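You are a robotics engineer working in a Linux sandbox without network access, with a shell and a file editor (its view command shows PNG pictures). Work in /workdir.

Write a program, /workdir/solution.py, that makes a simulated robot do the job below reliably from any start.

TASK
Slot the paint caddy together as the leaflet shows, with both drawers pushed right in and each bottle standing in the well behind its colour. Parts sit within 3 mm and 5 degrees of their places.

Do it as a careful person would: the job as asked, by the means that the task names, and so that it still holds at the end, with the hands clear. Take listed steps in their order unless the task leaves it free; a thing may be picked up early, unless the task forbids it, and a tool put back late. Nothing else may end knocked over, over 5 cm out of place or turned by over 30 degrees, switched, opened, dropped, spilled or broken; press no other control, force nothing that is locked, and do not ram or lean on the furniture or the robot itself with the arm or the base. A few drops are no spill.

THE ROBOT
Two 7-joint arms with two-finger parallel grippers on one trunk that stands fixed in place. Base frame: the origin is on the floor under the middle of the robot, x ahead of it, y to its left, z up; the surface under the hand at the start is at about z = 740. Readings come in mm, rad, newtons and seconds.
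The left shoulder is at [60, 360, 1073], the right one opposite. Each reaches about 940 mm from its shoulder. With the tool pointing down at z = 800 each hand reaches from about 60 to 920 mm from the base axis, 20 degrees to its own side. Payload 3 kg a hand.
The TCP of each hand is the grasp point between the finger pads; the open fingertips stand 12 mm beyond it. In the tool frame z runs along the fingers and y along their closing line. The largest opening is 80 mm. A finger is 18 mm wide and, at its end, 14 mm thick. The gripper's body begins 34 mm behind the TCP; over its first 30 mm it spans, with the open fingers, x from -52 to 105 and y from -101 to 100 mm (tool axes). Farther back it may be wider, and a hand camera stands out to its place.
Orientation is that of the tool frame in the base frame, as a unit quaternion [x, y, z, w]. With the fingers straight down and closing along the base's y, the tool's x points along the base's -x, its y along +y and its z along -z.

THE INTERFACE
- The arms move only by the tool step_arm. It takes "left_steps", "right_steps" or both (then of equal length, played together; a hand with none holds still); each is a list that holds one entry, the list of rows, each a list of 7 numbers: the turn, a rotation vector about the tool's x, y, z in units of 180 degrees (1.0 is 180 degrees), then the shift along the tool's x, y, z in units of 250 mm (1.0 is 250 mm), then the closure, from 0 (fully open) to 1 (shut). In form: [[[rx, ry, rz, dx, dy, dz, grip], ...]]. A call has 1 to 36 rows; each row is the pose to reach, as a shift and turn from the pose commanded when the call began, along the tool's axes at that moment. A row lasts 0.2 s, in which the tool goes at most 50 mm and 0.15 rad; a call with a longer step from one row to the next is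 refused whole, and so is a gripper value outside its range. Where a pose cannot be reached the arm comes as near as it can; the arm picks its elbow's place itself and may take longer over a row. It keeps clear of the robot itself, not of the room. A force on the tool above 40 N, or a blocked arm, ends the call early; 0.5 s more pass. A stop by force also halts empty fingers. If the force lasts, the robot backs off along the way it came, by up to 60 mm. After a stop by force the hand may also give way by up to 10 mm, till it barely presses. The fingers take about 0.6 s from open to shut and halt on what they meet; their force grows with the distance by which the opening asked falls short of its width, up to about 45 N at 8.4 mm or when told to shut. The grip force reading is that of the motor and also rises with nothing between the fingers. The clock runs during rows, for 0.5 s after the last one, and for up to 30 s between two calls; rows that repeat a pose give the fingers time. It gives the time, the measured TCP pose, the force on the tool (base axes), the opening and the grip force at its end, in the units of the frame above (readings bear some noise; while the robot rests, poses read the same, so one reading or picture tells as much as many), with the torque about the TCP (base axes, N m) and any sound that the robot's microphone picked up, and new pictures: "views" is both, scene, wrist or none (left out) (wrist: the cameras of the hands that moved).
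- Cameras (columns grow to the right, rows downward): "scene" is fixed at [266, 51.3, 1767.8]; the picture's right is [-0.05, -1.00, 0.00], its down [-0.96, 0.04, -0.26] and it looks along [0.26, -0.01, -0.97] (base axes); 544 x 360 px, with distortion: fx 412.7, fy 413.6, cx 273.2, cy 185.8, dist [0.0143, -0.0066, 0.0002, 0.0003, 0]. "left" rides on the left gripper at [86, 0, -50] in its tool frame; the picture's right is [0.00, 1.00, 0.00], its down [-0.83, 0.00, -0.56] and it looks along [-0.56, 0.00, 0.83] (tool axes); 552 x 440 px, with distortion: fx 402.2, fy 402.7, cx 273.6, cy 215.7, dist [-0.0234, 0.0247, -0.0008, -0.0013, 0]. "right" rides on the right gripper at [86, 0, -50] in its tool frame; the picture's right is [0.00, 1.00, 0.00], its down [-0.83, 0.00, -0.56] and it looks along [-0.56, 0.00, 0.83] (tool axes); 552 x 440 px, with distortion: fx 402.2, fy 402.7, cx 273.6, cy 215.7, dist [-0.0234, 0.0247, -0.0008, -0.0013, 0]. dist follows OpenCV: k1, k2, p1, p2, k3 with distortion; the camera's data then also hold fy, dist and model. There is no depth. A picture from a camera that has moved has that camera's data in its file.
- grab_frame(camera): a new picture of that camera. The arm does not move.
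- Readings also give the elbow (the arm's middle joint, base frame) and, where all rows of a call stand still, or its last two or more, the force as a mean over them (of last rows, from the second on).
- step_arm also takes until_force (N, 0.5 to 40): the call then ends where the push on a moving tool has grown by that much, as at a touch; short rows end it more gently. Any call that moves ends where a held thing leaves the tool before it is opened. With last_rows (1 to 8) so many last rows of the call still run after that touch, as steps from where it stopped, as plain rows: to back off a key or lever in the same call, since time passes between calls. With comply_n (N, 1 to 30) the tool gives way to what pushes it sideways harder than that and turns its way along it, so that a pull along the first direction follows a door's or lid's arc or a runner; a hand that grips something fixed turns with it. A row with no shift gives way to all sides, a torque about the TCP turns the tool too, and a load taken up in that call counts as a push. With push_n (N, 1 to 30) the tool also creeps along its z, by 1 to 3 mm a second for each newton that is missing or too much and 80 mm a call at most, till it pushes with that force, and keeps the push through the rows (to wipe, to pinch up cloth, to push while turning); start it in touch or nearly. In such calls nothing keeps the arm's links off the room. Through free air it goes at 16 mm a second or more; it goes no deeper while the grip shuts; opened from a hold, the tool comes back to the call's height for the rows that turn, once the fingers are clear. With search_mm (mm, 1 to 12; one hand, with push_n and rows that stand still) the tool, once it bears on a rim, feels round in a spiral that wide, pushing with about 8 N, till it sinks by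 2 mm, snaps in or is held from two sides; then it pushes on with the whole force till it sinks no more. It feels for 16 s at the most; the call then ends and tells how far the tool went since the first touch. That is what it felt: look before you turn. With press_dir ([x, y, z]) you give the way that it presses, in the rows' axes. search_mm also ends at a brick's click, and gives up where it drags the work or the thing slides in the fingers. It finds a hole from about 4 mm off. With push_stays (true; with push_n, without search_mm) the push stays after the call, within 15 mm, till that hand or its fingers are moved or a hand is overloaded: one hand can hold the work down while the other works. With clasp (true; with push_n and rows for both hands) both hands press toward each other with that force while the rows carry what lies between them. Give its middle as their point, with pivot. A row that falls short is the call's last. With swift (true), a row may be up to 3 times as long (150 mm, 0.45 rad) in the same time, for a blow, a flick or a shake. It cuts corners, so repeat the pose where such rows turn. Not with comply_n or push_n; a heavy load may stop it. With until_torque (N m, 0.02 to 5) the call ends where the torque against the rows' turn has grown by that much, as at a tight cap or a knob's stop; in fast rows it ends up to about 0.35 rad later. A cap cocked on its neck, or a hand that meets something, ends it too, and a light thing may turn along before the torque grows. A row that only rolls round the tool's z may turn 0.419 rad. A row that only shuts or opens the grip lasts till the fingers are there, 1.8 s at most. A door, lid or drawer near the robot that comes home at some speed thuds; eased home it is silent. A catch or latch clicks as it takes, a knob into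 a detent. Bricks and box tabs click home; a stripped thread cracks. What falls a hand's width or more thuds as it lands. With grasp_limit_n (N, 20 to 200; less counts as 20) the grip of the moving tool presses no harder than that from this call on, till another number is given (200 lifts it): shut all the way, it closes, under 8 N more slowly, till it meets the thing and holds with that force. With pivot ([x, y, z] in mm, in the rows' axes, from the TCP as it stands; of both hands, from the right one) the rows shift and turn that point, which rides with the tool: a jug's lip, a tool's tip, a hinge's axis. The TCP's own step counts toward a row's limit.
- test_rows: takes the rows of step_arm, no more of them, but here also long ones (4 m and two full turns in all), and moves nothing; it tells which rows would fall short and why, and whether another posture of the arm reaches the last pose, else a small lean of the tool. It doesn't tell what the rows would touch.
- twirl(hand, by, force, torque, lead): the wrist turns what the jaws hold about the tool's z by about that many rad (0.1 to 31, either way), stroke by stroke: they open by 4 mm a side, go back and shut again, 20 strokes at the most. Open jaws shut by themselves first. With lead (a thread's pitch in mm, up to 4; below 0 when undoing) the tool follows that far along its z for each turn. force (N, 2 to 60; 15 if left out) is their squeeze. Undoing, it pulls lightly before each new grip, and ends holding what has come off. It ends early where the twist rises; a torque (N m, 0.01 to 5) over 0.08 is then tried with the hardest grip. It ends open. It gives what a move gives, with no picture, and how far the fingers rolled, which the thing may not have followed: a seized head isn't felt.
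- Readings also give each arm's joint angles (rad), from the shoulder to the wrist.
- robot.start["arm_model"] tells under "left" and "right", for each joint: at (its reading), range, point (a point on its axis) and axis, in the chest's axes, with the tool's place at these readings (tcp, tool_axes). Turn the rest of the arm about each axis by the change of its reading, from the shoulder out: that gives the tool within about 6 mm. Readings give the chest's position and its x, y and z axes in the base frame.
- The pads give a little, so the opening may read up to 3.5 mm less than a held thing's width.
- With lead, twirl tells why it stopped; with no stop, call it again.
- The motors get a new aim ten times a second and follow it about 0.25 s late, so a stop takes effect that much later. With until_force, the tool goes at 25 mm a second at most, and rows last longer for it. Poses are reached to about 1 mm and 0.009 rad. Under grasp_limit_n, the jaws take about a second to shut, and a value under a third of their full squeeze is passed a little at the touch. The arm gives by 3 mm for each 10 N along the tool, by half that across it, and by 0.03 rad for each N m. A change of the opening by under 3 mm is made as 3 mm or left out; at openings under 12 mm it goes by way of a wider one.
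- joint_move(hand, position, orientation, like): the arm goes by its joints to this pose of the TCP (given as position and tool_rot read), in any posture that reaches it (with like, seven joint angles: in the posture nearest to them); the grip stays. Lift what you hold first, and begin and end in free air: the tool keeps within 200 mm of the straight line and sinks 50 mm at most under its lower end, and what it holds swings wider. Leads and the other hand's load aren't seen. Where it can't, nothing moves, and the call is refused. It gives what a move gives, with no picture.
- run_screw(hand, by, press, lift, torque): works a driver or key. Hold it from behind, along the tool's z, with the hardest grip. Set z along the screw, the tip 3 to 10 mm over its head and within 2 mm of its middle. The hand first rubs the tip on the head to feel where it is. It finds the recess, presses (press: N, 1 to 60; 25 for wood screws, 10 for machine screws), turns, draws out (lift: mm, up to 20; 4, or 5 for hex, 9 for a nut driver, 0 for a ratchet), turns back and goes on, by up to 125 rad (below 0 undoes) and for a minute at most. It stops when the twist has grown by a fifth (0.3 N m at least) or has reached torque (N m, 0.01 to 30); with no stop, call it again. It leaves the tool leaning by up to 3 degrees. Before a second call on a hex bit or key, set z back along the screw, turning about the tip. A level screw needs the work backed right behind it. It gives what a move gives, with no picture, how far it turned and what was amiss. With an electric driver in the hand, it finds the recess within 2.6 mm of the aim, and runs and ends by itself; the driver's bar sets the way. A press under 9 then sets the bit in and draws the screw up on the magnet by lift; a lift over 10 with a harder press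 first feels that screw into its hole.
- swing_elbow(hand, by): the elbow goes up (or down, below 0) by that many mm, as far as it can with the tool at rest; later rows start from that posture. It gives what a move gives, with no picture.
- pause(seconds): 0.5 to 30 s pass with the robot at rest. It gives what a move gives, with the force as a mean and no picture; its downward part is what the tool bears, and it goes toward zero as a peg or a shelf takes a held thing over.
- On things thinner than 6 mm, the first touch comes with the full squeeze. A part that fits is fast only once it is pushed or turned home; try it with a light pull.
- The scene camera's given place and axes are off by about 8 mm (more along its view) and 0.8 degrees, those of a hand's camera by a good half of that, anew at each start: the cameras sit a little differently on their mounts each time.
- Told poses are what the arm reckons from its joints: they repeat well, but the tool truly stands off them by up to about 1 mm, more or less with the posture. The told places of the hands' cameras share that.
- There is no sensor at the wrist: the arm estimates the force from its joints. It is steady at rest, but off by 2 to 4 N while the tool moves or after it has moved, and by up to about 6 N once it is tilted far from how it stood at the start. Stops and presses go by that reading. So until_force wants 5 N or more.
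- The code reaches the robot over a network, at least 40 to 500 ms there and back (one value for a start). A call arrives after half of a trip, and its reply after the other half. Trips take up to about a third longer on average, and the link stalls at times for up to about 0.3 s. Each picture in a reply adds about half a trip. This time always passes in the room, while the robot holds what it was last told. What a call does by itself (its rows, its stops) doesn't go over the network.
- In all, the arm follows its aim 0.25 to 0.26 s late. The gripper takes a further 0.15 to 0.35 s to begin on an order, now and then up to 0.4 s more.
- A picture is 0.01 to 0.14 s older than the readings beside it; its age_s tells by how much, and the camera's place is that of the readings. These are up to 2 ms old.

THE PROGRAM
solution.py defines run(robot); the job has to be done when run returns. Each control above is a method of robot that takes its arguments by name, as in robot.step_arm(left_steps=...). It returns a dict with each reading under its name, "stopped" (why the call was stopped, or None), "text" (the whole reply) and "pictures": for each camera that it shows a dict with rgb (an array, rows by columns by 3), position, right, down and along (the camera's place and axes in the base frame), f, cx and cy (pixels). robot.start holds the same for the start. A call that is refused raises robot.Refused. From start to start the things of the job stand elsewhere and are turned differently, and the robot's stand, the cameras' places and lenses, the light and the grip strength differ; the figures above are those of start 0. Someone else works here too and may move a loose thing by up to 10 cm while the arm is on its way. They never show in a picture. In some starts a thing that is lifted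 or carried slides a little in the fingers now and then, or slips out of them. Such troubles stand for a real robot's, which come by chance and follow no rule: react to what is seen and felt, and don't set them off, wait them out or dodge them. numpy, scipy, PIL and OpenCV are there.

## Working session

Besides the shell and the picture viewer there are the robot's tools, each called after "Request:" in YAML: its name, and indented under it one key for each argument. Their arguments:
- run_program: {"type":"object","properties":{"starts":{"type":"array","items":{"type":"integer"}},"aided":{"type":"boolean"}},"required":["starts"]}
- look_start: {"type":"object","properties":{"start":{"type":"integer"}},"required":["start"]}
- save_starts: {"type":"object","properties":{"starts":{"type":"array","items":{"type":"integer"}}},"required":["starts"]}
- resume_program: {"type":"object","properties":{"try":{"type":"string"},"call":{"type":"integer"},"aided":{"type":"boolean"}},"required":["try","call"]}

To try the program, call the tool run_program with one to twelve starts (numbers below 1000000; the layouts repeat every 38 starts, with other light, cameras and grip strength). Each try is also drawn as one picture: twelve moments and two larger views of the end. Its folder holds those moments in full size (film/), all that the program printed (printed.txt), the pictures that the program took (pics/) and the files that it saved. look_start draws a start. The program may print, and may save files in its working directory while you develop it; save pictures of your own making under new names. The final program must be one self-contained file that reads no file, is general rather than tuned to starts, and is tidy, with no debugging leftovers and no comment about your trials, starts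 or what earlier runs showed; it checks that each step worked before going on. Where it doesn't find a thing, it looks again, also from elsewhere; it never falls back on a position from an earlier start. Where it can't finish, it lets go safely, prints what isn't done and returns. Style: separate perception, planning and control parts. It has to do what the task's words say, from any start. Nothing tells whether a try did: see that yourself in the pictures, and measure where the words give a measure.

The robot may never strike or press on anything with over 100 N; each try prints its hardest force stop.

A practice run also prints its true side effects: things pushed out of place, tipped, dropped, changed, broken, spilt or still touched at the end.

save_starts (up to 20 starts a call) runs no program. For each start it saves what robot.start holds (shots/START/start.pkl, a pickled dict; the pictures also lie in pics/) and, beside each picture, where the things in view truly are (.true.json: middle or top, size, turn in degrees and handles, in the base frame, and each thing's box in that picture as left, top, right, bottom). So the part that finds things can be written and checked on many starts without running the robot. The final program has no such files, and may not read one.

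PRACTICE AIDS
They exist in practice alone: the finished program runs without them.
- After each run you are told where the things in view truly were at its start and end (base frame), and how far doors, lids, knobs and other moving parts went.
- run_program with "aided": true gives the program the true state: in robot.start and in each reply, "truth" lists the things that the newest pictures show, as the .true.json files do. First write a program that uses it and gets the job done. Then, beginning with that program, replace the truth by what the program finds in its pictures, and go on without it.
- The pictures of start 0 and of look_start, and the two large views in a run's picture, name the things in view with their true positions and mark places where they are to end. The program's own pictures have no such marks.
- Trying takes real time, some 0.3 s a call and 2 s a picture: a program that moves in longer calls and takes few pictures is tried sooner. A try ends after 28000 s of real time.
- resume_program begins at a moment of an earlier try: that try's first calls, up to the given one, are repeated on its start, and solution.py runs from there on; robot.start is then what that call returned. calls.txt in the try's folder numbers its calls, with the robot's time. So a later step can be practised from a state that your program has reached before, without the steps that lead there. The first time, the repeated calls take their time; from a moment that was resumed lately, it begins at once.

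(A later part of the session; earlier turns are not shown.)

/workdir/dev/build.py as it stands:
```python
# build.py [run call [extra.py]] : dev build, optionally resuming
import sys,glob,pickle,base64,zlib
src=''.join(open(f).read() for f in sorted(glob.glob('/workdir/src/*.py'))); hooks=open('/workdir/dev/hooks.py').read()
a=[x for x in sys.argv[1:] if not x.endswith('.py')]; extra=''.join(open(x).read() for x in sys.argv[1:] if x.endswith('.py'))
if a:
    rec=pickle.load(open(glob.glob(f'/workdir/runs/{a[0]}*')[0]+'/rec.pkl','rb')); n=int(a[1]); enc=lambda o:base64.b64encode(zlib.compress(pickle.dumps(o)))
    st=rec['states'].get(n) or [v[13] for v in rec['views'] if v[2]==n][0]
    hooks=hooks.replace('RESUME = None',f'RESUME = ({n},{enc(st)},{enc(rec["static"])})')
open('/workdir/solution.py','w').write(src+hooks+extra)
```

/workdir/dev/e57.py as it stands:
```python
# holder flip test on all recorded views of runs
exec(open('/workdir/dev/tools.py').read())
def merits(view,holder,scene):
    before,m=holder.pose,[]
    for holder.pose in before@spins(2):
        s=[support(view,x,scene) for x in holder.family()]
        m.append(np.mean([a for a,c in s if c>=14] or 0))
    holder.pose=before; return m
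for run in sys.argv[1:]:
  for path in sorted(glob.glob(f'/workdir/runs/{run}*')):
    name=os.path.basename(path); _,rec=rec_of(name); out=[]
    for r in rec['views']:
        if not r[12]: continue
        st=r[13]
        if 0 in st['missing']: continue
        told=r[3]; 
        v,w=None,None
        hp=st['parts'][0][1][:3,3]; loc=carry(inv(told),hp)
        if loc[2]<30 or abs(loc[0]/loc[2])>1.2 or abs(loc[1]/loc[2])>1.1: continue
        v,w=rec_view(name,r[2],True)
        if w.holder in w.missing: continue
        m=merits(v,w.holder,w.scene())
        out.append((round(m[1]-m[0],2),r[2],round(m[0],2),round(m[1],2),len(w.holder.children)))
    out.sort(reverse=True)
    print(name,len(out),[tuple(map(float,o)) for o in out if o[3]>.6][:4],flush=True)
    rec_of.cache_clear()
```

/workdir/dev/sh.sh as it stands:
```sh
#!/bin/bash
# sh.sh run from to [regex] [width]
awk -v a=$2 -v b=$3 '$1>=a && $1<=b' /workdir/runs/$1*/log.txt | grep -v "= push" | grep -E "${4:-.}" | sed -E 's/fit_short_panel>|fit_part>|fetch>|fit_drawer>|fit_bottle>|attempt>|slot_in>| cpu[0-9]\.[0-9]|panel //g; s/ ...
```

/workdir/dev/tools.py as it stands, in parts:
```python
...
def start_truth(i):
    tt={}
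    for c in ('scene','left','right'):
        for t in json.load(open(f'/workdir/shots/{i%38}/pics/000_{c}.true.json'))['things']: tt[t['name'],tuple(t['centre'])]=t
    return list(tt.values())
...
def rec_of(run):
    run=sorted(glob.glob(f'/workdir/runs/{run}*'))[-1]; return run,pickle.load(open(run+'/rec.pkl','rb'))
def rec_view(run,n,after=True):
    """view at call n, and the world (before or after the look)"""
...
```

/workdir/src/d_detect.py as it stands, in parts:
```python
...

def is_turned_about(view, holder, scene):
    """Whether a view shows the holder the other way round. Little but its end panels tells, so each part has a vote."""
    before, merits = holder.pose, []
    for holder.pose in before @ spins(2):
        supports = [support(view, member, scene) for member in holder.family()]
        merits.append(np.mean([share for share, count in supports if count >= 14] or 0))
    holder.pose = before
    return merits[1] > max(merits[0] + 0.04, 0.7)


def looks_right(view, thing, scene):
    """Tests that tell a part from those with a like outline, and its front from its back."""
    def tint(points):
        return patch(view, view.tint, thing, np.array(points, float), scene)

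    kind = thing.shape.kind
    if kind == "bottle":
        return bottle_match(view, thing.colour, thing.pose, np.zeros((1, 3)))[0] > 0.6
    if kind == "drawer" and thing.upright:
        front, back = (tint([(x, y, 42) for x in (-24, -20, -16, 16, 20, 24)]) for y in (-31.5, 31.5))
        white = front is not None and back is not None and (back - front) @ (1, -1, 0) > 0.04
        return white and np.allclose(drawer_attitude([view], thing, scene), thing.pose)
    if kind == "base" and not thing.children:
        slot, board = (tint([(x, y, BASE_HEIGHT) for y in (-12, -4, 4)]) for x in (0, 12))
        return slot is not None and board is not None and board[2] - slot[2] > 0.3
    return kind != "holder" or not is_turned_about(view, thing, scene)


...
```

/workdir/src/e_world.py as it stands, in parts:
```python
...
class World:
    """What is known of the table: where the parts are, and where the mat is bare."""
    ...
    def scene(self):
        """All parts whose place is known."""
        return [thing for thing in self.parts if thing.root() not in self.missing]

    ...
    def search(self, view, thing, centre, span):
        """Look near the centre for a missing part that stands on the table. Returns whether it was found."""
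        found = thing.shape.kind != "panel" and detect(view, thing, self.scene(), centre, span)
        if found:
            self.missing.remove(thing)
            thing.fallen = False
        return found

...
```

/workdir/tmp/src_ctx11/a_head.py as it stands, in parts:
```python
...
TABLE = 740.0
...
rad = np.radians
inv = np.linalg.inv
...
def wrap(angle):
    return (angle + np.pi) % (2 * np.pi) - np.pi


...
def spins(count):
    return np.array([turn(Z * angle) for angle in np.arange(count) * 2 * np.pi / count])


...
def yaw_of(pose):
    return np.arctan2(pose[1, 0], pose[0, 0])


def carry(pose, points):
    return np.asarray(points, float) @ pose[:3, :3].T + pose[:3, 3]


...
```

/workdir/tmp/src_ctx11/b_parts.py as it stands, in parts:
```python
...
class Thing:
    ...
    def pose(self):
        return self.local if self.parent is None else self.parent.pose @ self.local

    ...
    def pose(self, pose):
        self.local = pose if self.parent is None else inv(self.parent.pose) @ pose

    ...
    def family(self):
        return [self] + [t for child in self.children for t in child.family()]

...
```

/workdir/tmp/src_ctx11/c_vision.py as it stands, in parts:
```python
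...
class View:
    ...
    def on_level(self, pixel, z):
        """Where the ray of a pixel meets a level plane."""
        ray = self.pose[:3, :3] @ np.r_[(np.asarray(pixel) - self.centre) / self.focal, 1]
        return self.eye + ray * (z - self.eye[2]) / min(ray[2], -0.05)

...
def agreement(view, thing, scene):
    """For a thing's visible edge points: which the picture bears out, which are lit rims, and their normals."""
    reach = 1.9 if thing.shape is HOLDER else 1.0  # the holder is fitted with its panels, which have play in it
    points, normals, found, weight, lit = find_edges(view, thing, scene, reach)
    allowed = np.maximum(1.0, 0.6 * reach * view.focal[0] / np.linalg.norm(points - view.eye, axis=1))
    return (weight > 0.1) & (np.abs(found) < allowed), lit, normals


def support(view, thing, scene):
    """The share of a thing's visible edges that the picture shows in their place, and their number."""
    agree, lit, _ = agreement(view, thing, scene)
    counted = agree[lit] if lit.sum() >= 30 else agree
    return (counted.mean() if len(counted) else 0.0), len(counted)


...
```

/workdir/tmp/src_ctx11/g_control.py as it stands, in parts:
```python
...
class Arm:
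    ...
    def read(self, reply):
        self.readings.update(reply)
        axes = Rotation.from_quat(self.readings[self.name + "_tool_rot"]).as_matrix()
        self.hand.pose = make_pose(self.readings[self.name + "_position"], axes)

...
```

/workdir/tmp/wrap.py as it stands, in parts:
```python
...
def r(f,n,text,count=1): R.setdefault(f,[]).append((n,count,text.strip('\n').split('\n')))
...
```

```bash
cd /workdir && python - <<'EOF'
s=open('dev/e57.py').read()
s=s.replace('''        s=[support(view,x,scene) for x in holder.family()]
        m.append(np.mean([a for a,c in s if c>=14] or 0))
''','''        s=np.concatenate([np.zeros(0,bool)]+[agreement(view,x,scene)[0] for x in holder.children])
        m.append((s.sum(),len(s)))
''').replace("out.append((round(m[1]-m[0],2),r[2],round(m[0],2),round(m[1],2),len(w.holder.children)))","out.append((2*m[1][0]-m[1][1]-2*m[0][0]+m[0][1],r[2],*m[0],*m[1],len(w.holder.children)))").replace("[tuple(map(float,o)) for o in out if o[3]>.6][:4]","[tuple(map(int,o)) for o in out if o[-1] and o[4]>o[2]][:4]")
open('dev/e57.py','w').write(s)
EOF
time python dev/e57.py 044 042 041
```

```text
044_start109 98 [(-5, 312, 0, 0, 5, 15, 1), (-6, 409, 0, 0, 1, 8, 1), (-18, 69, 1, 10, 11, 48, 3), (-51, 383, 0, 0, 12, 75, 1)]
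044_start110 34 [(-28, 79, 126, 138, 129, 172, 3)]
044_start111 45 [(-25, 87, 0, 0, 4, 33, 3), (-44, 127, 97, 104, 101, 156, 3), (-52, 95, 6, 10, 17, 84, 3), (-54, 103, 5, 6, 12, 74, 3)]
044_start112 38 [(-129, 85, 7, 8, 15, 153, 2)]
044_start113 6 [(101, 36, 278, 344, 331, 349, 4), (92, 39, 96, 140, 154, 164, 4), (5, 78, 99, 301, 100, 298, 3)]
044_start114 36 [(-39, 82, 124, 132, 126, 175, 3)]
044_start115 33 [(-29, 71, 107, 115, 111, 152, 3)]
044_start116 21 [(-42, 64, 115, 130, 122, 186, 3)]
044_start117 23 [(-30, 75, 118, 133, 125, 177, 3)]
044_start118 33 []
044_start119 39 []
044_start120 38 [(-22, 76, 98, 114, 101, 142, 3), (-94, 87, 0, 0, 1, 96, 2), (-97, 98, 0, 0, 11, 119, 1)]
042_start100 41 [(-24, 71, 115, 127, 117, 155, 3), (-50, 82, 10, 23, 13, 79, 2)]
042_start101 41 [(-20, 76, 71, 85, 73, 109, 3)]
042_start102 47 []
042_start103 41 [(-41, 93, 84, 96, 90, 149, 3)]
042_start104 34 [(-25, 80, 109, 130, 119, 175, 3), (-49, 102, 0, 0, 4, 57, 1)]
042_start105 24 []
042_start106 39 [(-9, 88, 0, 0, 2, 13, 3), (-29, 108, 124, 133, 133, 180, 3), (-99, 83, 3, 9, 11, 124, 3)]
042_start107 23 [(-45, 80, 122, 136, 129, 195, 3)]
042_start108 41 [(-43, 92, 94, 109, 101, 166, 3)]
042_start88 40 []
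042_start96 36 [(-50, 55, 28, 29, 30, 83, 3)]
042_start99 38 [(-18, 61, 0, 0, 2, 22, 3), (-19, 134, 116, 122, 118, 145, 3), (-35, 126, 0, 0, 3, 41, 3)]
041_start88 101 []
041_start89 40 [(-67, 129, 133, 140, 139, 219, 3)]
041_start90 36 [(-12, 102, 109, 124, 112, 142, 3)]
041_start91 35 [(-28, 67, 97, 112, 100, 146, 3)]
041_start92 31 []
041_start93 36 []
041_start94 33 [(-52, 74, 93, 110, 100, 176, 3)]
041_start95 33 [(-29, 73, 91, 104, 98, 147, 3)]
041_start96 54 []
041_start97 29 [(-41, 74, 110, 130, 113, 177, 3)]
041_start98 37 [(-42, 87, 104, 126, 107, 174, 3)]
041_start99 36 [(-15, 92, 117, 122, 121, 145, 3), (-20, 61, 0, 0, 1, 22, 3), (-36, 84, 0, 0, 3, 42, 3)]
real	0m18.952s
user	0m18.516s
sys	0m0.450s
```

```bash
cd /workdir && python - <<'EOF'
s=open('src/d_detect.py').read()
a=s.index('def is_turned_about'); b=s.index('def looks_right')
s=s[:a]+'''def is_turned_about(view, holder, scene):
    """Whether a view shows the holder the other way round, which only its end panels tell."""
    before, tallies = holder.pose, []
    for holder.pose in before @ spins(2):
        agree = [fits for panel in holder.children for fits in agreement(view, panel, scene)[0]]
        tallies.append((sum(agree), len(agree) - sum(agree)))
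    holder.pose = before
    (hits, misses), (turned_hits, turned_misses) = tallies
    return turned_hits > hits + 10 and turned_misses < misses


'''+s[b:]
open('src/d_detect.py','w').write(s)
EOF
cat > dev/e58.py <<'EOF'
# holder discovery on every survey view of recorded runs; plus flip test on all later views
exec(open('/workdir/dev/tools.py').read())
for run in sys.argv[1:]:
  for path in sorted(glob.glob(f'/workdir/runs/{run}*')):
    name=os.path.basename(path); _,rec=rec_of(name); out=[]
    true=[t for t in start_truth(int(name.split('start')[1])) if 'holder' in t['name']][0]
    flips=[]
    for k,r in enumerate(rec['views']):
        st=r[13]; loc=carry(inv(r[3]),np.array(true['centre']))
        if loc[2]<30 or abs(loc[0]/loc[2])>1.1 or abs(loc[1]/loc[2])>1.0: continue
        v,w=rec_view(name,r[2],True)
        if k<6:
            v.mount.error=np.zeros(6); v.mount.cast=None; w=World()
            if w.search(v,w.holder,v.on_level(v.centre,TABLE),300):
                out.append('ok' if abs(wrap(yaw_of(w.holder.pose)-rad(true['yaw'])))<.3 and np.hypot(*(w.holder.pose[:2,3]-true['centre'][:2]))<20 else f'WRONG{r[2]}')
        elif r[12] and w.holder not in w.missing and is_turned_about(v,w.holder,w.scene()): flips.append(r[2])
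    print(name,*out,'flips',flips,flush=True)
    rec_of.cache_clear()
EOF
time python dev/e58.py 044 042 041 040
```

```text
044_start109 ok ok flips []
044_start110 ok ok ok flips []
044_start111 ok ok flips []
044_start112 ok ok flips []
044_start113 ok ok ok ok flips [36, 39]
044_start114 ok ok flips []
044_start115 ok ok ok flips []
044_start116 ok ok flips []
044_start117 ok ok flips []
044_start118 ok ok flips []
044_start119 ok ok ok ok flips []
044_start120 ok ok flips []
042_start100 ok ok ok ok flips []
042_start101 ok ok flips []
042_start102 ok ok flips []
042_start103 ok ok flips []
042_start104 ok ok flips []
042_start105 ok ok flips []
042_start106 ok ok ok ok flips []
042_start107 ok ok flips []
042_start108 ok ok ok ok flips []
042_start88 ok ok ok flips []
042_start96 ok ok ok flips []
042_start99 ok ok ok ok flips []
041_start88 ok ok ok ok flips []
041_start89 ok ok flips []
041_start90 ok ok ok ok flips []
041_start91 ok flips []
041_start92 ok ok flips []
041_start93 ok ok ok flips []
041_start94 ok ok flips []
041_start95 ok ok flips []
041_start96 ok ok ok flips []
041_start97 ok ok ok flips []
041_start98 ok ok flips []
041_start99 ok ok ok ok flips []
040_start76 ok ok flips []
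040_start77 ok ok ok flips []
040_start78 ok ok flips []
040_start79 ok ok flips []
040_start80 ok ok flips []
040_start81 ok ok ok ok flips []
040_start82 ok ok flips []
040_start83 ok ok ok ok flips []
040_start84 ok ok ok flips []
040_start85 ok ok flips []
040_start86 ok ok ok ok flips []
040_start87 ok ok ok ok flips []
real	2m25.372s
user	2m19.011s
sys	0m6.854s
```

```bash
cd /workdir && bash dev/sh.sh 044_start109 0 700 "SETBACK|=====|PICK|SPACE" 150 | head -120
```

```text
 36 57.1 ===== bring_holder_near
 36 57.1 ===== fit_part
 36 57.1 PICK short 1.1 l w6 lean 15>15 tcp [ 0. 0. 16.]
 56 90.0 ===== site_base
 69 117.9 ===== make_room
 69 117.9 ===== fit_part
 69 117.9 PICK short 0.8 l w6 lean 0>0 tcp [ 0. 0. 14.]
 88 147.7 ===== fit_part
 88 147.7 PICK short 0.8 l w6 lean 0>0 tcp [ 0. 0. 14.]
 98 163.0 SETBACK hover>travel>go>move the short has slipped out of the fingers
 98 163.0 ===== recover
 106 176.2 SPACE short MISSING [664.08 126.91 874.2 ] tilt 0.0
 106 176.2 SPACE short MISSING [664.08 126.91 874.2 ] tilt 0.0
 128 222.5 SPACE short MISSING [664.08 126.91 874.2 ] tilt 0.0
 128 222.5 SPACE short MISSING [664.08 126.91 874.2 ] tilt 0.0
 150 265.5 SPACE short MISSING [664.08 126.91 874.2 ] tilt 0.0
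 150 265.5 SPACE short MISSING [664.08 126.91 874.2 ] tilt 0.0
 160 285.1 SETBACK review>confirm the short is not in its place
 160 285.1 ===== recover
 168 302.3 SPACE short MISSING [664.08 126.91 874.2 ] tilt 0.0
 168 302.3 SPACE short MISSING [664.08 126.91 874.2 ] tilt 0.0
 174 319.6 SPACE short fallen [492.93 181.69 771.56] tilt 27.0
 198 363.4 SPACE short MISSING [664.08 126.91 874.2 ] tilt 0.0
 198 363.4 SPACE short MISSING [664.08 126.91 874.2 ] tilt 0.0
 221 406.8 SPACE short MISSING [664.08 126.91 874.2 ] tilt 0.0
 221 406.8 SPACE short MISSING [664.08 126.91 874.2 ] tilt 0.0
 221 406.8 ===== park
 221 406.8 PICK short 2.0 l w6 lean 19>0 tcp [ 0. 0. 14.]
 230 434.8 SETBACK take_stock>park>pick>grip the fingers did not get hold of the short panel
 230 434.8 ===== recover
 240 453.6 SPACE short MISSING [664.08 126.91 874.2 ] tilt 0.0
 240 453.6 SPACE short MISSING [664.08 126.91 874.2 ] tilt 0.0
 246 471.1 SPACE short base [499.26 187.24 778.3 ] tilt 0.0
 268 509.8 SPACE short fallen [481.75 225.93 743.49] tilt 89.0
 284 554.4 SPACE short fallen [394.65 179.74 743.34] tilt 89.0
 298 603.1 SPACE short fallen [438.71 248.43 743.16] tilt 89.0
 312 655.9 SPACE short fallen [468.98 315.54 742.84] tilt 89.0
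 326 700.3 SPACE short fallen [451.53 312.21 742.89] tilt 91.0
 340 742.4 SPACE short fallen [434.35 310.22 742.41] tilt 91.0
 354 781.6 SPACE short fallen [416.33 310.15 744.68] tilt 91.0
 354 781.6 ===== park
 354 781.6 PICK short 5.3 l w66 lean 29>60 tcp [ 0. 14. 12.] r w6 lean 60>0 tcp [ 0. 0. 14.]
 390 850.2 ===== fit_part
 390 850.2 PICK short 0.5 l w6 lean 0>0 tcp [ 0. 0. 14.]
 409 879.8 ===== fit_part
 409 879.8 PICK back 0.0 l w6 lean 0>0 tcp [-26. 0. 14.]
 427 904.8 ===== fit_part
 427 904.8 ===== park
 427 904.8 PICK top 3.5 r w36 lean 0>0 tcp [-45. -4. 22.]
 445 937.1 PICK top 0.5 r w36 lean 0>0 tcp [19. -4. 22.]
 464 966.1 ===== fit_drawer
 464 966.1 PICK drawer 0.0 r w58 lean 15>15 tcp [ 0. -21. 36.]
 497 1029.1 ===== fit_drawer
 497 1029.1 ===== park
 497 1029.1 PICK drawer 0.9 r w58 lean 15>15 tcp [ 0. 0. 42.]
 514 1056.9 PICK drawer 0.0 r w58 lean 15>15 tcp [ 0. -21. 36.]
 547 1114.8 ===== fit_part
 547 1114.8 PICK blue bottle 0.3 r w24 lean 0>0 tcp [ 0. 0. 49.]
 564 1137.7 ===== fit_part
 564 1137.7 PICK green bottle 0.1 r w24 lean 0>1 tcp [ 0. 0. 49.]
 581 1166.1 ===== fit_part
 581 1166.1 PICK red bottle 1.1 r w24 lean 15>15 tcp [ 0. 0. 51.]
 598 1193.9 ===== inspect
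 601 1199.4 ===== recover
```

```bash
cd /workdir && python dev/build.py && awk 'length>120' src/*.py | wc -l
```

```text
0
```

Request:
run_program:
  starts: [113,121,122,123,124,125,126,127,128,129,130,131]
  aided: true

```text
start 113: the program ran to its end; ended at 595 s after 306 calls; force stops 0; side effects: none; picture: runs/045_start113/film.png
truly, at the start (base frame, mm): slotted caddy base middle [741.0, -104.0, 748.0], turned -79.0 degrees; short upright panel middle [496.0, 96.0, 778.0], turned -79.0 degrees; short upright panel middle [538.0, 103.0, 778.0], turned -79.0 degrees; short upright panel middle [579.0, 111.0, 778.0], turned -79.0 degrees; long back panel middle [620.0, 119.0, 778.0], turned -79.0 degrees; caddy top middle [725.0, -293.0, 751.0], turned 92.0 degrees; small caddy drawer middle [479.0, -255.0, 761.0], turned -72.0 degrees; small caddy drawer middle [588.0, -321.0, 761.0], turned 90.0 degrees; sealed red wash middle [464.0, -161.0, 779.0], turned 142.0 degrees; sealed green wash middle [537.0, -79.0, 779.0], turned -20.0 degrees; sealed blue wash middle [553.0, -209.0, 779.0], turned 148.0 degrees; panel holder middle [558.0, 107.0, 748.0], turned -79.0 degrees; pink mould half middle [580.0, 360.0, 749.0], turned -97.0 degrees; clamp bar middle [680.0, 325.0, 745.0], turned -87.0 degrees; figurine middle [565.0, -755.0, 753.0], turned -75.0 degrees; model altar middle [655.0, -760.0, 750.0], turned -99.0 degrees
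truly, at the end (base frame, mm): slotted caddy base middle [661.0, -100.0, 748.0], turned -89.0 degrees; short upright panel middle [657.0, -100.0, 778.0], turned -180.0 degrees; short upright panel middle [538.0, 103.0, 778.0], turned -79.0 degrees; short upright panel middle [579.0, 111.0, 778.0], turned -79.0 degrees; long back panel middle [620.0, 119.0, 778.0], turned -79.0 degrees; caddy top middle [725.0, -293.0, 751.0], turned 92.0 degrees; small caddy drawer middle [479.0, -255.0, 761.0], turned -72.0 degrees; small caddy drawer middle [588.0, -321.0, 761.0], turned 90.0 degrees; sealed red wash middle [464.0, -161.0, 779.0], turned 142.0 degrees; sealed green wash middle [537.0, -79.0, 779.0], turned -20.0 degrees; sealed blue wash middle [553.0, -209.0, 779.0], turned 148.0 degrees; mould clamp base middle [625.0, 540.0, 774.0], turned -90.0 degrees; model barrel middle [475.0, -765.0, 752.0], turned -90.0 degrees; blue mould half middle [580.0, 710.0, 749.0], turned -85.0 degrees
placing of the base: the green bottle has been moved
second short panel: the short panel has been moved
second short panel: the short panel has been moved
second short panel: the short panel has been moved
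second short panel: the short panel has been moved
second short panel: the short panel has been moved
second short panel: the short panel has been moved
second short panel: the short panel has been moved
second short panel: the short panel has been moved
Not done: second short panel, third short panel, back panel, top, first drawer, second drawer, blue bottle, green bottle, red bottle, last check

start 121: the program ran to its end; ended at 501 s after 290 calls; force stops 0; side effects: none; picture: runs/045_start121/film.png
truly, at the start (base frame, mm): slotted caddy base middle [533.0, 19.0, 748.0], turned -38.0 degrees; short upright panel middle [574.0, 196.0, 778.0], turned -86.0 degrees; short upright panel middle [616.0, 199.0, 778.0], turned -86.0 degrees; short upright panel middle [657.0, 202.0, 778.0], turned -86.0 degrees; long back panel middle [699.0, 204.0, 778.0], turned -86.0 degrees; caddy top middle [710.0, -286.0, 751.0], turned -111.0 degrees; small caddy drawer middle [560.0, -139.0, 761.0], turned -56.0 degrees; small caddy drawer middle [583.0, -262.0, 761.0], turned -120.0 degrees; sealed red wash middle [733.0, 63.0, 779.0], turned 131.0 degrees; sealed green wash middle [497.0, 138.0, 779.0], turned 19.0 degrees; sealed blue wash middle [755.0, 127.0, 779.0], turned 99.0 degrees; panel holder middle [637.0, 200.0, 748.0], turned -86.0 degrees; paint caddy leaflet middle [905.0, -71.0, 873.0], turned -93.0 degrees; pink mould half middle [580.0, 460.0, 749.0], turned -97.0 degrees; clamp bar middle [680.0, 425.0, 745.0], turned -87.0 degrees
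truly, at the end (base frame, mm): slotted caddy base middle [486.0, 0.0, 748.0], turned -88.0 degrees; short upright panel middle [482.0, 0.0, 778.0], turned -179.0 degrees; short upright panel middle [484.0, -66.0, 778.0], turned 2.0 degrees; short upright panel middle [480.0, 66.0, 778.0], turned 2.0 degrees; long back panel middle [519.0, 1.0, 778.0], turned -88.0 degrees; caddy top middle [486.0, 0.0, 812.0], turned -88.0 degrees; small caddy drawer middle [484.0, -33.0, 777.0], turned -88.0 degrees; small caddy drawer middle [482.0, 33.0, 777.0], turned -88.0 degrees; sealed red wash middle [481.0, 38.0, 848.0], turned 40.0 degrees; sealed green wash middle [483.0, -1.0, 848.0], turned 51.0 degrees; sealed blue wash middle [483.0, -38.0, 848.0], turned -32.0 degrees; pink mould half middle [580.0, 460.0, 749.0], turned -97.0 degrees; model barrel middle [475.0, -665.0, 752.0], turned -90.0 degrees; figurine middle [565.0, -655.0, 753.0], turned -75.0 degrees; mould clamp base middle [625.0, 640.0, 774.0], turned -90.0 degrees; clamp bar middle [680.0, 425.0, 745.0], turned -87.0 degrees
truly, parts that move: brown box left front ear turns from 90 (shut) to 0 (open) degrees: -0 at the start, -0 to -0 on the way, -0 at the end
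The caddy is put together.

start 122: the program ran to its end; ended at 501 s after 294 calls; force stops 0; side effects: none; picture: runs/045_start122/film.png
truly, at the start (base frame, mm): slotted caddy base middle [669.0, -67.0, 748.0], turned -10.0 degrees; short upright panel middle [602.0, 105.0, 778.0], turned -67.0 degrees; short upright panel middle [641.0, 121.0, 778.0], turned -67.0 degrees; short upright panel middle [679.0, 137.0, 778.0], turned -67.0 degrees; long back panel middle [718.0, 153.0, 778.0], turned -67.0 degrees; caddy top middle [739.0, -317.0, 751.0], turned -77.0 degrees; small caddy drawer middle [496.0, -186.0, 761.0], turned 179.0 degrees; small caddy drawer middle [573.0, -428.0, 761.0], turned -76.0 degrees; sealed red wash middle [686.0, -167.0, 779.0], turned -160.0 degrees; sealed green wash middle [530.0, -66.0, 779.0], turned 165.0 degrees; sealed blue wash middle [784.0, -122.0, 779.0], turned -105.0 degrees; panel holder middle [660.0, 129.0, 748.0], turned -67.0 degrees; pink mould half middle [580.0, 360.0, 749.0], turned -97.0 degrees; clamp bar middle [680.0, 325.0, 745.0], turned -87.0 degrees; mould clamp base middle [625.0, 540.0, 774.0], turned -90.0 degrees
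truly, at the end (base frame, mm): slotted caddy base middle [503.0, 19.0, 748.0], turned -90.0 degrees; short upright panel middle [499.0, 19.0, 778.0], turned 179.0 degrees; short upright panel middle [499.0, 85.0, 778.0], turned 0.0 degrees; short upright panel middle [500.0, -47.0, 778.0], turned 0.0 degrees; long back panel middle [537.0, 19.0, 778.0], turned -90.0 degrees; caddy top middle [504.0, 19.0, 812.0], turned -90.0 degrees; small caddy drawer middle [500.0, 52.0, 777.0], turned -90.0 degrees; sealed red wash middle [499.0, 57.0, 848.0], turned -65.0 degrees; sealed green wash middle [501.0, 19.0, 848.0], turned -105.0 degrees; sealed blue wash middle [500.0, -19.0, 848.0], turned -117.0 degrees; model barrel middle [475.0, -765.0, 752.0], turned -90.0 degrees
The caddy is put together.

start 123: the program ran to its end; ended at 601 s after 318 calls; force stops 0; side effects: none; picture: runs/045_start123/film.png
truly, at the start (base frame, mm): slotted caddy base middle [693.0, 59.0, 748.0], turned 88.0 degrees; short upright panel middle [626.0, 324.0, 778.0], turned -103.0 degrees; short upright panel middle [667.0, 314.0, 778.0], turned -103.0 degrees; short upright panel middle [708.0, 305.0, 778.0], turned -103.0 degrees; long back panel middle [749.0, 295.0, 778.0], turned -103.0 degrees; caddy top middle [767.0, -189.0, 751.0], turned -94.0 degrees; small caddy drawer middle [568.0, -93.0, 761.0], turned -76.0 degrees; small caddy drawer middle [628.0, -230.0, 761.0], turned -89.0 degrees; sealed red wash middle [778.0, 96.0, 779.0], turned -165.0 degrees; sealed green wash middle [702.0, 179.0, 779.0], turned 45.0 degrees; sealed blue wash middle [522.0, 48.0, 779.0], turned -77.0 degrees; panel holder middle [687.0, 309.0, 748.0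], turned -103.0 degrees; pink mould half middle [630.0, 560.0, 749.0], turned -97.0 degrees; clamp bar middle [730.0, 525.0, 745.0], turned -87.0 degrees
truly, at the end (base frame, mm): slotted caddy base middle [662.0, 60.0, 748.0], turned -88.0 degrees; short upright panel middle [659.0, 60.0, 778.0], turned 2.0 degrees; short upright panel middle [657.0, 125.0, 778.0], turned 2.0 degrees; short upright panel middle [661.0, -6.0, 778.0], turned 2.0 degrees; long back panel middle [696.0, 61.0, 778.0], turned -88.0 degrees; caddy top middle [663.0, 60.0, 812.0], turned -88.0 degrees; small caddy drawer middle [660.0, 27.0, 777.0], turned -88.0 degrees; small caddy drawer middle [658.0, 93.0, 777.0], turned -88.0 degrees; sealed red wash middle [658.0, 97.0, 848.0], turned -67.0 degrees; sealed green wash middle [659.0, 59.0, 848.0], turned 62.0 degrees; sealed blue wash middle [660.0, 22.0, 848.0], turned -117.0 degrees; model barrel middle [525.0, -565.0, 752.0], turned -90.0 degrees; brown box left front ear middle [514.0, -664.0, 741.0], turned to -0.0 degrees (shut 90.0, open 0.0); figurine middle [615.0, -555.0, 753.0], turned -75.0 degrees; pink mould half middle [630.0, 560.0, 749.0], turned -97.0 degrees; brown box left side middle [601.0, -664.0, 741.0], turned to -0.0 degrees (shut 90.0, open 0.0)
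truly, parts that move: brown box left back ear turns from 90 (shut) to 0 (open) degrees: 0 at the start, 0 to 0 on the way, 0 at the end; brown box left front ear turns from 90 (shut) to 0 (open) degrees: -0 at the start, -0 to -0 on the way, -0 at the end; brown box left side turns from 90 (shut) to 0 (open) degrees: -0 at the start, -0 to -0 on the way, -0 at the end
The caddy is put together.

start 124: the program ran to its end; ended at 460 s after 270 calls; force stops 0; side effects: none; picture: runs/045_start124/film.png
truly, at the start (base frame, mm): slotted caddy base middle [723.0, -113.0, 748.0], turned -88.0 degrees; short upright panel middle [606.0, 134.0, 778.0], turned -90.0 degrees; short upright panel middle [648.0, 134.0, 778.0], turned -90.0 degrees; short upright panel middle [690.0, 134.0, 778.0], turned -90.0 degrees; long back panel middle [732.0, 135.0, 778.0], turned -90.0 degrees; caddy top middle [766.0, -425.0, 751.0], turned -82.0 degrees; small caddy drawer middle [539.0, -273.0, 761.0], turned 33.0 degrees; small caddy drawer middle [624.0, -436.0, 761.0], turned 173.0 degrees; sealed red wash middle [807.0, -80.0, 779.0], turned -28.0 degrees; sealed green wash middle [508.0, -151.0, 779.0], turned 36.0 degrees; sealed blue wash middle [630.0, 20.0, 779.0], turned 137.0 degrees; panel holder middle [669.0, 134.0, 748.0], turned -90.0 degrees; pink mould half middle [630.0, 360.0, 749.0], turned -97.0 degrees; clamp bar middle [730.0, 325.0, 745.0], turned -87.0 degrees; paint caddy leaflet middle [971.0, -152.0, 873.0], turned -92.0 degrees
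truly, at the end (base frame, mm): slotted caddy base middle [705.0, -78.0, 748.0], turned -62.0 degrees; short upright panel middle [702.0, -80.0, 778.0], turned -153.0 degrees; short upright panel middle [670.0, -22.0, 778.0], turned 28.0 degrees; short upright panel middle [733.0, -138.0, 778.0], turned -152.0 degrees; long back panel middle [735.0, -62.0, 778.0], turned -62.0 degrees; caddy top middle [706.0, -78.0, 812.0], turned -62.0 degrees; small caddy drawer middle [687.0, -51.0, 777.0], turned -62.0 degrees; small caddy drawer middle [718.0, -109.0, 777.0], turned -62.0 degrees; sealed red wash middle [685.0, -45.0, 849.0], turned -95.0 degrees; sealed green wash middle [702.0, -79.0, 849.0], turned 152.0 degrees; sealed blue wash middle [720.0, -113.0, 849.0], turned 3.0 degrees; pink mould half middle [630.0, 360.0, 749.0], turned -97.0 degrees; mould clamp base middle [675.0, 540.0, 774.0], turned -90.0 degrees
The caddy is put together.

start 125: the program ran to its end; ended at 493 s after 286 calls; force stops 0; side effects: none; picture: runs/045_start125/film.png
truly, at the start (base frame, mm): slotted caddy base middle [731.0, -90.0, 748.0], turned -92.0 degrees; short upright panel middle [576.0, 145.0, 778.0], turned -85.0 degrees; short upright panel middle [618.0, 149.0, 778.0], turned -85.0 degrees; short upright panel middle [659.0, 153.0, 778.0], turned -85.0 degrees; long back panel middle [701.0, 157.0, 778.0], turned -85.0 degrees; caddy top middle [571.0, -47.0, 751.0], turned 58.0 degrees; small caddy drawer middle [611.0, -236.0, 761.0], turned -4.0 degrees; small caddy drawer middle [749.0, -367.0, 761.0], turned -82.0 degrees; sealed red wash middle [787.0, -249.0, 779.0], turned 22.0 degrees; sealed green wash middle [809.0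, -65.0, 779.0], turned -80.0 degrees; sealed blue wash middle [819.0, -296.0, 779.0], turned 159.0 degrees; panel holder middle [638.0, 151.0, 748.0], turned -85.0 degrees; pink mould half middle [680.0, 410.0, 749.0], turned -97.0 degrees
truly, at the end (base frame, mm): slotted caddy base middle [645.0, -80.0, 748.0], turned -104.0 degrees; short upright panel middle [657.0, -15.0, 778.0], turned -14.0 degrees; short upright panel middle [626.0, -143.0, 778.0], turned -13.0 degrees; long back panel middle [677.0, -88.0, 778.0], turned -104.0 degrees; caddy top middle [646.0, -80.0, 812.0], turned -104.0 degrees; small caddy drawer middle [650.0, -48.0, 777.0], turned -104.0 degrees; small caddy drawer middle [634.0, -112.0, 777.0], turned -104.0 degrees; sealed red wash middle [652.0, -42.0, 849.0], turned 99.0 degrees; pink mould half middle [680.0, 410.0, 749.0], turned -97.0 degrees; model barrel middle [575.0, -715.0, 752.0], turned -90.0 degrees
The caddy is put together.

start 126: the program ran to its end; ended at 569 s after 304 calls; force stops 0; side effects: none; picture: runs/045_start126/film.png
truly, at the start (base frame, mm): slotted caddy base middle [709.0, -35.0, 748.0], turned -125.0 degrees; short upright panel middle [588.0, 193.0, 778.0], turned -91.0 degrees; short upright panel middle [630.0, 192.0, 778.0], turned -91.0 degrees; short upright panel middle [672.0, 191.0, 778.0], turned -91.0 degrees; long back panel middle [714.0, 191.0, 778.0], turned -91.0 degrees; caddy top middle [757.0, -300.0, 751.0], turned 84.0 degrees; small caddy drawer middle [657.0, -173.0, 761.0], turned 89.0 degrees; small caddy drawer middle [476.0, -287.0, 761.0], turned -108.0 degrees; sealed red wash middle [451.0, -13.0, 779.0], turned 91.0 degrees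; sealed green wash middle [811.0, 250.0, 779.0], turned 56.0 degrees; sealed blue wash middle [656.0, 84.0, 779.0], turned -87.0 degrees; panel holder middle [651.0, 192.0, 748.0], turned -91.0 degrees; clamp bar middle [680.0, 425.0, 745.0], turned -87.0 degrees; pink mould half middle [580.0, 460.0, 749.0], turned -97.0 degrees; sealed casting stone tub middle [950.0, 305.0, 813.0], turned -98.0 degrees; brass thumb nut middle [739.0, 605.0, 747.0], turned 90.0 degrees
truly, at the end (base frame, mm): slotted caddy base middle [664.0, -41.0, 748.0], turned -91.0 degrees; short upright panel middle [660.0, -41.0, 778.0], turned -1.0 degrees; short upright panel middle [659.0, -107.0, 778.0], turned -1.0 degrees; short upright panel middle [661.0, 25.0, 778.0], turned -1.0 degrees; long back panel middle [697.0, -42.0, 778.0], turned -91.0 degrees; caddy top middle [664.0, -41.0, 812.0], turned -91.0 degrees; small caddy drawer middle [661.0, -8.0, 777.0], turned -91.0 degrees; small caddy drawer middle [660.0, -73.0, 777.0], turned -91.0 degrees; sealed red wash middle [661.0, -4.0, 848.0], turned 9.0 degrees; sealed green wash middle [660.0, -41.0, 848.0], turned -43.0 degrees; sealed blue wash middle [660.0, -80.0, 848.0], turned -86.0 degrees; pink mould half middle [580.0, 460.0, 749.0], turned -97.0 degrees; model barrel middle [475.0, -665.0, 752.0], turned -90.0 degrees; figurine middle [565.0, -655.0, 753.0], turned -75.0 degrees; mould clamp base middle [625.0, 640.0, 774.0], turned -90.0 degrees; clamp bar middle [680.0, 425.0, 745.0], turned -87.0 degrees
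truly, parts that move: brown box left front ear turns from 90 (shut) to 0 (open) degrees: -0 at the start, -0 to -0 on the way, -0 at the end
first drawer: the drawer has been moved
The caddy is put together.

start 127: the program ran to its end; ended at 597 s after 343 calls; force stops 0; side effects: none; picture: runs/045_start127/film.png
truly, at the start (base frame, mm): slotted caddy base middle [687.0, 66.0, 748.0], turned -167.0 degrees; short upright panel middle [651.0, 281.0, 778.0], turned -106.0 degrees; short upright panel middle [691.0, 270.0, 778.0], turned -106.0 degrees; short upright panel middle [731.0, 258.0, 778.0], turned -106.0 degrees; long back panel middle [772.0, 246.0, 778.0], turned -106.0 degrees; caddy top middle [756.0, -120.0, 751.0], turned -84.0 degrees; small caddy drawer middle [620.0, -104.0, 761.0], turned 18.0 degrees; small caddy drawer middle [527.0, -240.0, 761.0], turned 37.0 degrees; sealed red wash middle [474.0, 20.0, 779.0], turned -99.0 degrees; sealed green wash middle [570.0, 118.0, 779.0], turned -77.0 degrees; sealed blue wash middle [521.0, -67.0, 779.0], turned 47.0 degrees; panel holder middle [711.0, 264.0, 748.0], turned -106.0 degrees; pink mould half middle [580.0, 510.0, 749.0], turned -97.0 degrees; paint caddy leaflet middle [924.0, 33.0, 873.0], turned -89.0 degrees; clamp bar middle [680.0, 475.0, 745.0], turned -87.0 degrees
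truly, at the end (base frame, mm): slotted caddy base middle [684.0, 62.0, 748.0], turned -92.0 degrees; short upright panel middle [680.0, 62.0, 778.0], turned -2.0 degrees; short upright panel middle [682.0, 128.0, 778.0], turned -2.0 degrees; short upright panel middle [678.0, -4.0, 778.0], turned -1.0 degrees; caddy top middle [684.0, 62.0, 811.0], turned -92.0 degrees; small caddy drawer middle [680.0, 30.0, 777.0], turned -92.0 degrees; small caddy drawer middle [682.0, 95.0, 777.0], turned -92.0 degrees; sealed red wash middle [682.0, 99.0, 848.0], turned 167.0 degrees; sealed green wash middle [680.0, 61.0, 848.0], turned 19.0 degrees; sealed blue wash middle [680.0, 24.0, 848.0], turned 2.0 degrees; model barrel middle [475.0, -615.0, 752.0], turned -90.0 degrees; figurine middle [565.0, -605.0, 753.0], turned -75.0 degrees; brown box left front ear middle [464.0, -714.0, 741.0], turned to -0.0 degrees (shut 90.0, open 0.0); model altar middle [655.0, -610.0, 750.0], turned -99.0 degrees; clamp bar middle [680.0, 475.0, 745.0], turned -87.0 degrees; brown box left side middle [551.0, -714.0, 741.0], turned to -0.0 degrees (shut 90.0, open 0.0)
truly, parts that move: brown box left front ear turns from 90 (shut) to 0 (open) degrees: -0 at the start, -0 to -0 on the way, -0 at the end; brown box left side turns from 90 (shut) to 0 (open) degrees: -0 at the start, -0 to -0 on the way, -0 at the end; brown box left lid wing turns from 90 (shut) to 0 (open) degrees: 0 at the start, 0 to 0 on the way, 0 at the end; brown box left back ear turns from 90 (shut) to 0 (open) degrees: 0 at the start, 0 to 0 on the way, 0 at the end
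top: the fingers did not get hold of the top
The caddy is put together.

start 128: the program ran to its end; ended at 636 s after 358 calls; force stops 0; side effects: none; picture: runs/045_start128/film.png
truly, at the start (base frame, mm): slotted caddy base middle [566.0, -77.0, 748.0], turned 74.0 degrees; short upright panel middle [602.0, 156.0, 778.0], turned -95.0 degrees; short upright panel middle [643.0, 152.0, 778.0], turned -95.0 degrees; short upright panel middle [685.0, 148.0, 778.0], turned -95.0 degrees; long back panel middle [727.0, 144.0, 778.0], turned -95.0 degrees; caddy top middle [697.0, -302.0, 751.0], turned 5.0 degrees; small caddy drawer middle [567.0, -226.0, 761.0], turned 86.0 degrees; small caddy drawer middle [435.0, -271.0, 761.0], turned 29.0 degrees; sealed red wash middle [702.0, -163.0, 779.0], turned 35.0 degrees; sealed green wash middle [708.0, -63.0, 779.0], turned -72.0 degrees; sealed blue wash middle [776.0, 23.0, 779.0], turned 76.0 degrees; panel holder middle [664.0, 150.0, 748.0], turned -95.0 degrees; pink mould half middle [580.0, 410.0, 749.0], turned -97.0 degrees; clamp bar middle [680.0, 375.0, 745.0], turned -87.0 degrees; sealed casting stone tub middle [950.0, 255.0, 813.0], turned -98.0 degrees
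truly, at the end (base frame, mm): slotted caddy base middle [582.0, -78.0, 748.0], turned -103.0 degrees; short upright panel middle [594.0, -13.0, 778.0], turned -13.0 degrees; short upright panel middle [564.0, -141.0, 778.0], turned -13.0 degrees; long back panel middle [615.0, -86.0, 778.0], turned -103.0 degrees; caddy top middle [583.0, -78.0, 812.0], turned -103.0 degrees; small caddy drawer middle [572.0, -109.0, 777.0], turned -103.0 degrees; small caddy drawer middle [587.0, -46.0, 777.0], turned -103.0 degrees; sealed red wash middle [587.0, -39.0, 848.0], turned 97.0 degrees; sealed green wash middle [579.0, -76.0, 848.0], turned -144.0 degrees; sealed blue wash middle [570.0, -115.0, 848.0], turned -26.0 degrees; pink mould half middle [580.0, 410.0, 749.0], turned -97.0 degrees; model barrel middle [475.0, -715.0, 752.0], turned -90.0 degrees; mould clamp base middle [625.0, 590.0, 774.0], turned -90.0 degrees; figurine middle [565.0, -705.0, 753.0], turned -75.0 degrees; clamp bar middle [680.0, 375.0, 745.0], turned -87.0 degrees
truly, parts that move: brown box left side turns from 90 (shut) to 0 (open) degrees: -0 at the start, -0 to -0 on the way, -0 at the end
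first short panel: the short panel has slipped out of the fingers
blue bottle: the blue bottle has been moved
The caddy is put together.

start 129: the program ran to its end; ended at 447 s after 276 calls; force stops 0; side effects: none; picture: runs/045_start129/film.png
truly, at the start (base frame, mm): slotted caddy base middle [809.0, 132.0, 748.0], turned -61.0 degrees; short upright panel middle [685.0, 317.0, 778.0], turned -88.0 degrees; short upright panel middle [727.0, 318.0, 778.0], turned -88.0 degrees; short upright panel middle [769.0, 320.0, 778.0], turned -88.0 degrees; long back panel middle [810.0, 321.0, 778.0], turned -88.0 degrees; caddy top middle [912.0, -238.0, 751.0], turned -47.0 degrees; small caddy drawer middle [719.0, -68.0, 761.0], turned 171.0 degrees; small caddy drawer middle [607.0, -186.0, 761.0], turned -78.0 degrees; sealed red wash middle [797.0, -113.0, 779.0], turned 154.0 degrees; sealed green wash middle [670.0, 31.0, 779.0], turned 140.0 degrees; sealed blue wash middle [847.0, -1.0, 779.0], turned -25.0 degrees; panel holder middle [748.0, 319.0, 748.0], turned -88.0 degrees
truly, at the end (base frame, mm): slotted caddy base middle [625.0, 141.0, 748.0], turned -73.0 degrees; short upright panel middle [603.0, 203.0, 778.0], turned 17.0 degrees; short upright panel middle [640.0, 77.0, 778.0], turned 17.0 degrees; long back panel middle [657.0, 151.0, 778.0], turned -73.0 degrees; caddy top middle [626.0, 141.0, 812.0], turned -73.0 degrees; small caddy drawer middle [613.0, 172.0, 777.0], turned -73.0 degrees; small caddy drawer middle [631.0, 109.0, 777.0], turned -73.0 degrees; sealed red wash middle [611.0, 177.0, 849.0], turned -102.0 degrees; sealed green wash middle [622.0, 140.0, 849.0], turned 167.0 degrees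; sealed blue wash middle [633.0, 104.0, 849.0], turned -54.0 degrees; model barrel middle [575.0, -565.0, 752.0], turned -90.0 degrees; brown box left front ear middle [564.0, -664.0, 741.0], turned to -0.0 degrees (shut 90.0, open 0.0); figurine middle [665.0, -555.0, 753.0], turned -75.0 degrees; pink mould half middle [680.0, 560.0, 749.0], turned -97.0 degrees
truly, parts that move: brown box left front ear turns from 90 (shut) to 0 (open) degrees: -0 at the start, -0 to -0 on the way, -0 at the end
The caddy is put together.

start 130: the program ran to its end; ended at 771 s after 355 calls; force stops 0; side effects: none; picture: runs/045_start130/film.png
truly, at the start (base frame, mm): slotted caddy base middle [667.0, -28.0, 748.0], turned 16.0 degrees; short upright panel middle [584.0, 209.0, 778.0], turned -75.0 degrees; short upright panel middle [625.0, 219.0, 778.0], turned -75.0 degrees; short upright panel middle [666.0, 230.0, 778.0], turned -75.0 degrees; long back panel middle [706.0, 241.0, 778.0], turned -75.0 degrees; caddy top middle [816.0, -338.0, 751.0], turned -35.0 degrees; small caddy drawer middle [582.0, -157.0, 761.0], turned 86.0 degrees; small caddy drawer middle [571.0, -312.0, 761.0], turned -110.0 degrees; sealed red wash middle [780.0, -145.0, 779.0], turned -26.0 degrees; sealed green wash middle [792.0, -28.0, 779.0], turned 140.0 degrees; sealed blue wash middle [724.0, -148.0, 779.0], turned -175.0 degrees; panel holder middle [645.0, 225.0, 748.0], turned -75.0 degrees; clamp bar middle [680.0, 425.0, 745.0], turned -87.0 degrees; sealed casting stone tub middle [950.0, 305.0, 813.0], turned -98.0 degrees; pink mould half middle [580.0, 460.0, 749.0], turned -97.0 degrees; paint caddy leaflet middle [929.0, -30.0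, 873.0], turned -90.0 degrees
truly, at the end (base frame, mm): slotted caddy base middle [666.0, 21.0, 748.0], turned -73.0 degrees; short upright panel middle [643.0, 83.0, 778.0], turned 17.0 degrees; short upright panel middle [682.0, -43.0, 778.0], turned 17.0 degrees; long back panel middle [698.0, 31.0, 778.0], turned -73.0 degrees; caddy top middle [667.0, 21.0, 812.0], turned -73.0 degrees; small caddy drawer middle [673.0, -11.0, 777.0], turned -73.0 degrees; small caddy drawer middle [654.0, 51.0, 777.0], turned -73.0 degrees; sealed red wash middle [652.0, 57.0, 848.0], turned 78.0 degrees; sealed green wash middle [663.0, 20.0, 848.0], turned 68.0 degrees; sealed blue wash middle [674.0, -16.0, 848.0], turned -8.0 degrees; pink mould half middle [580.0, 460.0, 749.0], turned -97.0 degrees; model barrel middle [475.0, -665.0, 752.0], turned -90.0 degrees; figurine middle [565.0, -655.0, 753.0], turned -75.0 degrees; mould clamp base middle [625.0, 640.0, 774.0], turned -90.0 degrees; clamp bar middle [680.0, 425.0, 745.0], turned -87.0 degrees; brown box left front ear middle [464.0, -764.0, 741.0], turned to -0.0 degrees (shut 90.0, open 0.0)
truly, parts that move: brown box left front ear turns from 90 (shut) to 0 (open) degrees: -0 at the start, -0 to -0 on the way, -0 at the end
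top: the top has slipped out of the fingers
second drawer: the drawer has slipped out of the fingers
The caddy is put together.

start 131: the program ran to its end; ended at 613 s after 323 calls; force stops 0; side effects: none; picture: runs/045_start131/film.png
truly, at the start (base frame, mm): slotted caddy base middle [655.0, -27.0, 748.0], turned -115.0 degrees; short upright panel middle [593.0, 174.0, 778.0], turned -64.0 degrees; short upright panel middle [631.0, 192.0, 778.0], turned -64.0 degrees; short upright panel middle [668.0, 210.0, 778.0], turned -64.0 degrees; long back panel middle [706.0, 228.0, 778.0], turned -64.0 degrees; caddy top middle [713.0, -206.0, 751.0], turned 92.0 degrees; small caddy drawer middle [561.0, -178.0, 761.0], turned -17.0 degrees; small caddy drawer middle [603.0, -269.0, 761.0], turned -78.0 degrees; sealed red wash middle [465.0, -289.0, 779.0], turned -127.0 degrees; sealed green wash middle [422.0, 133.0, 779.0], turned -85.0 degrees; sealed blue wash middle [466.0, -154.0, 779.0], turned -34.0 degrees; panel holder middle [650.0, 201.0, 748.0], turned -64.0 degrees; clamp bar middle [680.0, 425.0, 745.0], turned -87.0 degrees; sealed casting stone tub middle [950.0, 305.0, 813.0], turned -98.0 degrees; paint caddy leaflet middle [893.0, -104.0, 873.0], turned -89.0 degrees
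truly, at the end (base frame, mm): slotted caddy base middle [665.0, -21.0, 748.0], turned -91.0 degrees; short upright panel middle [661.0, -20.0, 778.0], turned -1.0 degrees; short upright panel middle [662.0, 45.0, 778.0], turned -1.0 degrees; short upright panel middle [659.0, -86.0, 778.0], turned -1.0 degrees; long back panel middle [698.0, -21.0, 778.0], turned -91.0 degrees; caddy top middle [665.0, -20.0, 812.0], turned -91.0 degrees; small caddy drawer middle [661.0, -54.0, 777.0], turned -91.0 degrees; small caddy drawer middle [662.0, 12.0, 777.0], turned -91.0 degrees; sealed red wash middle [663.0, 18.0, 849.0], turned -27.0 degrees; sealed green wash middle [662.0, -20.0, 849.0], turned 3.0 degrees; sealed blue wash middle [661.0, -58.0, 849.0], turned -79.0 degrees; model barrel middle [475.0, -665.0, 752.0], turned -90.0 degrees; figurine middle [565.0, -655.0, 753.0], turned -75.0 degrees; clamp bar middle [680.0, 425.0, 745.0], turned -87.0 degrees; brown box left front ear middle [464.0, -765.0, 741.0], turned to -0.0 degrees (shut 90.0, open 0.0)
truly, parts that move: brown box left front ear turns from 90 (shut) to 0 (open) degrees: -0 at the start, -0 to -0 on the way, -0 at the end; brown box left lid wing turns from 90 (shut) to 0 (open) degrees: 0 at the start, 0 to 0 on the way, 0 at the end
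top: the top has been moved
The caddy is put together.
```

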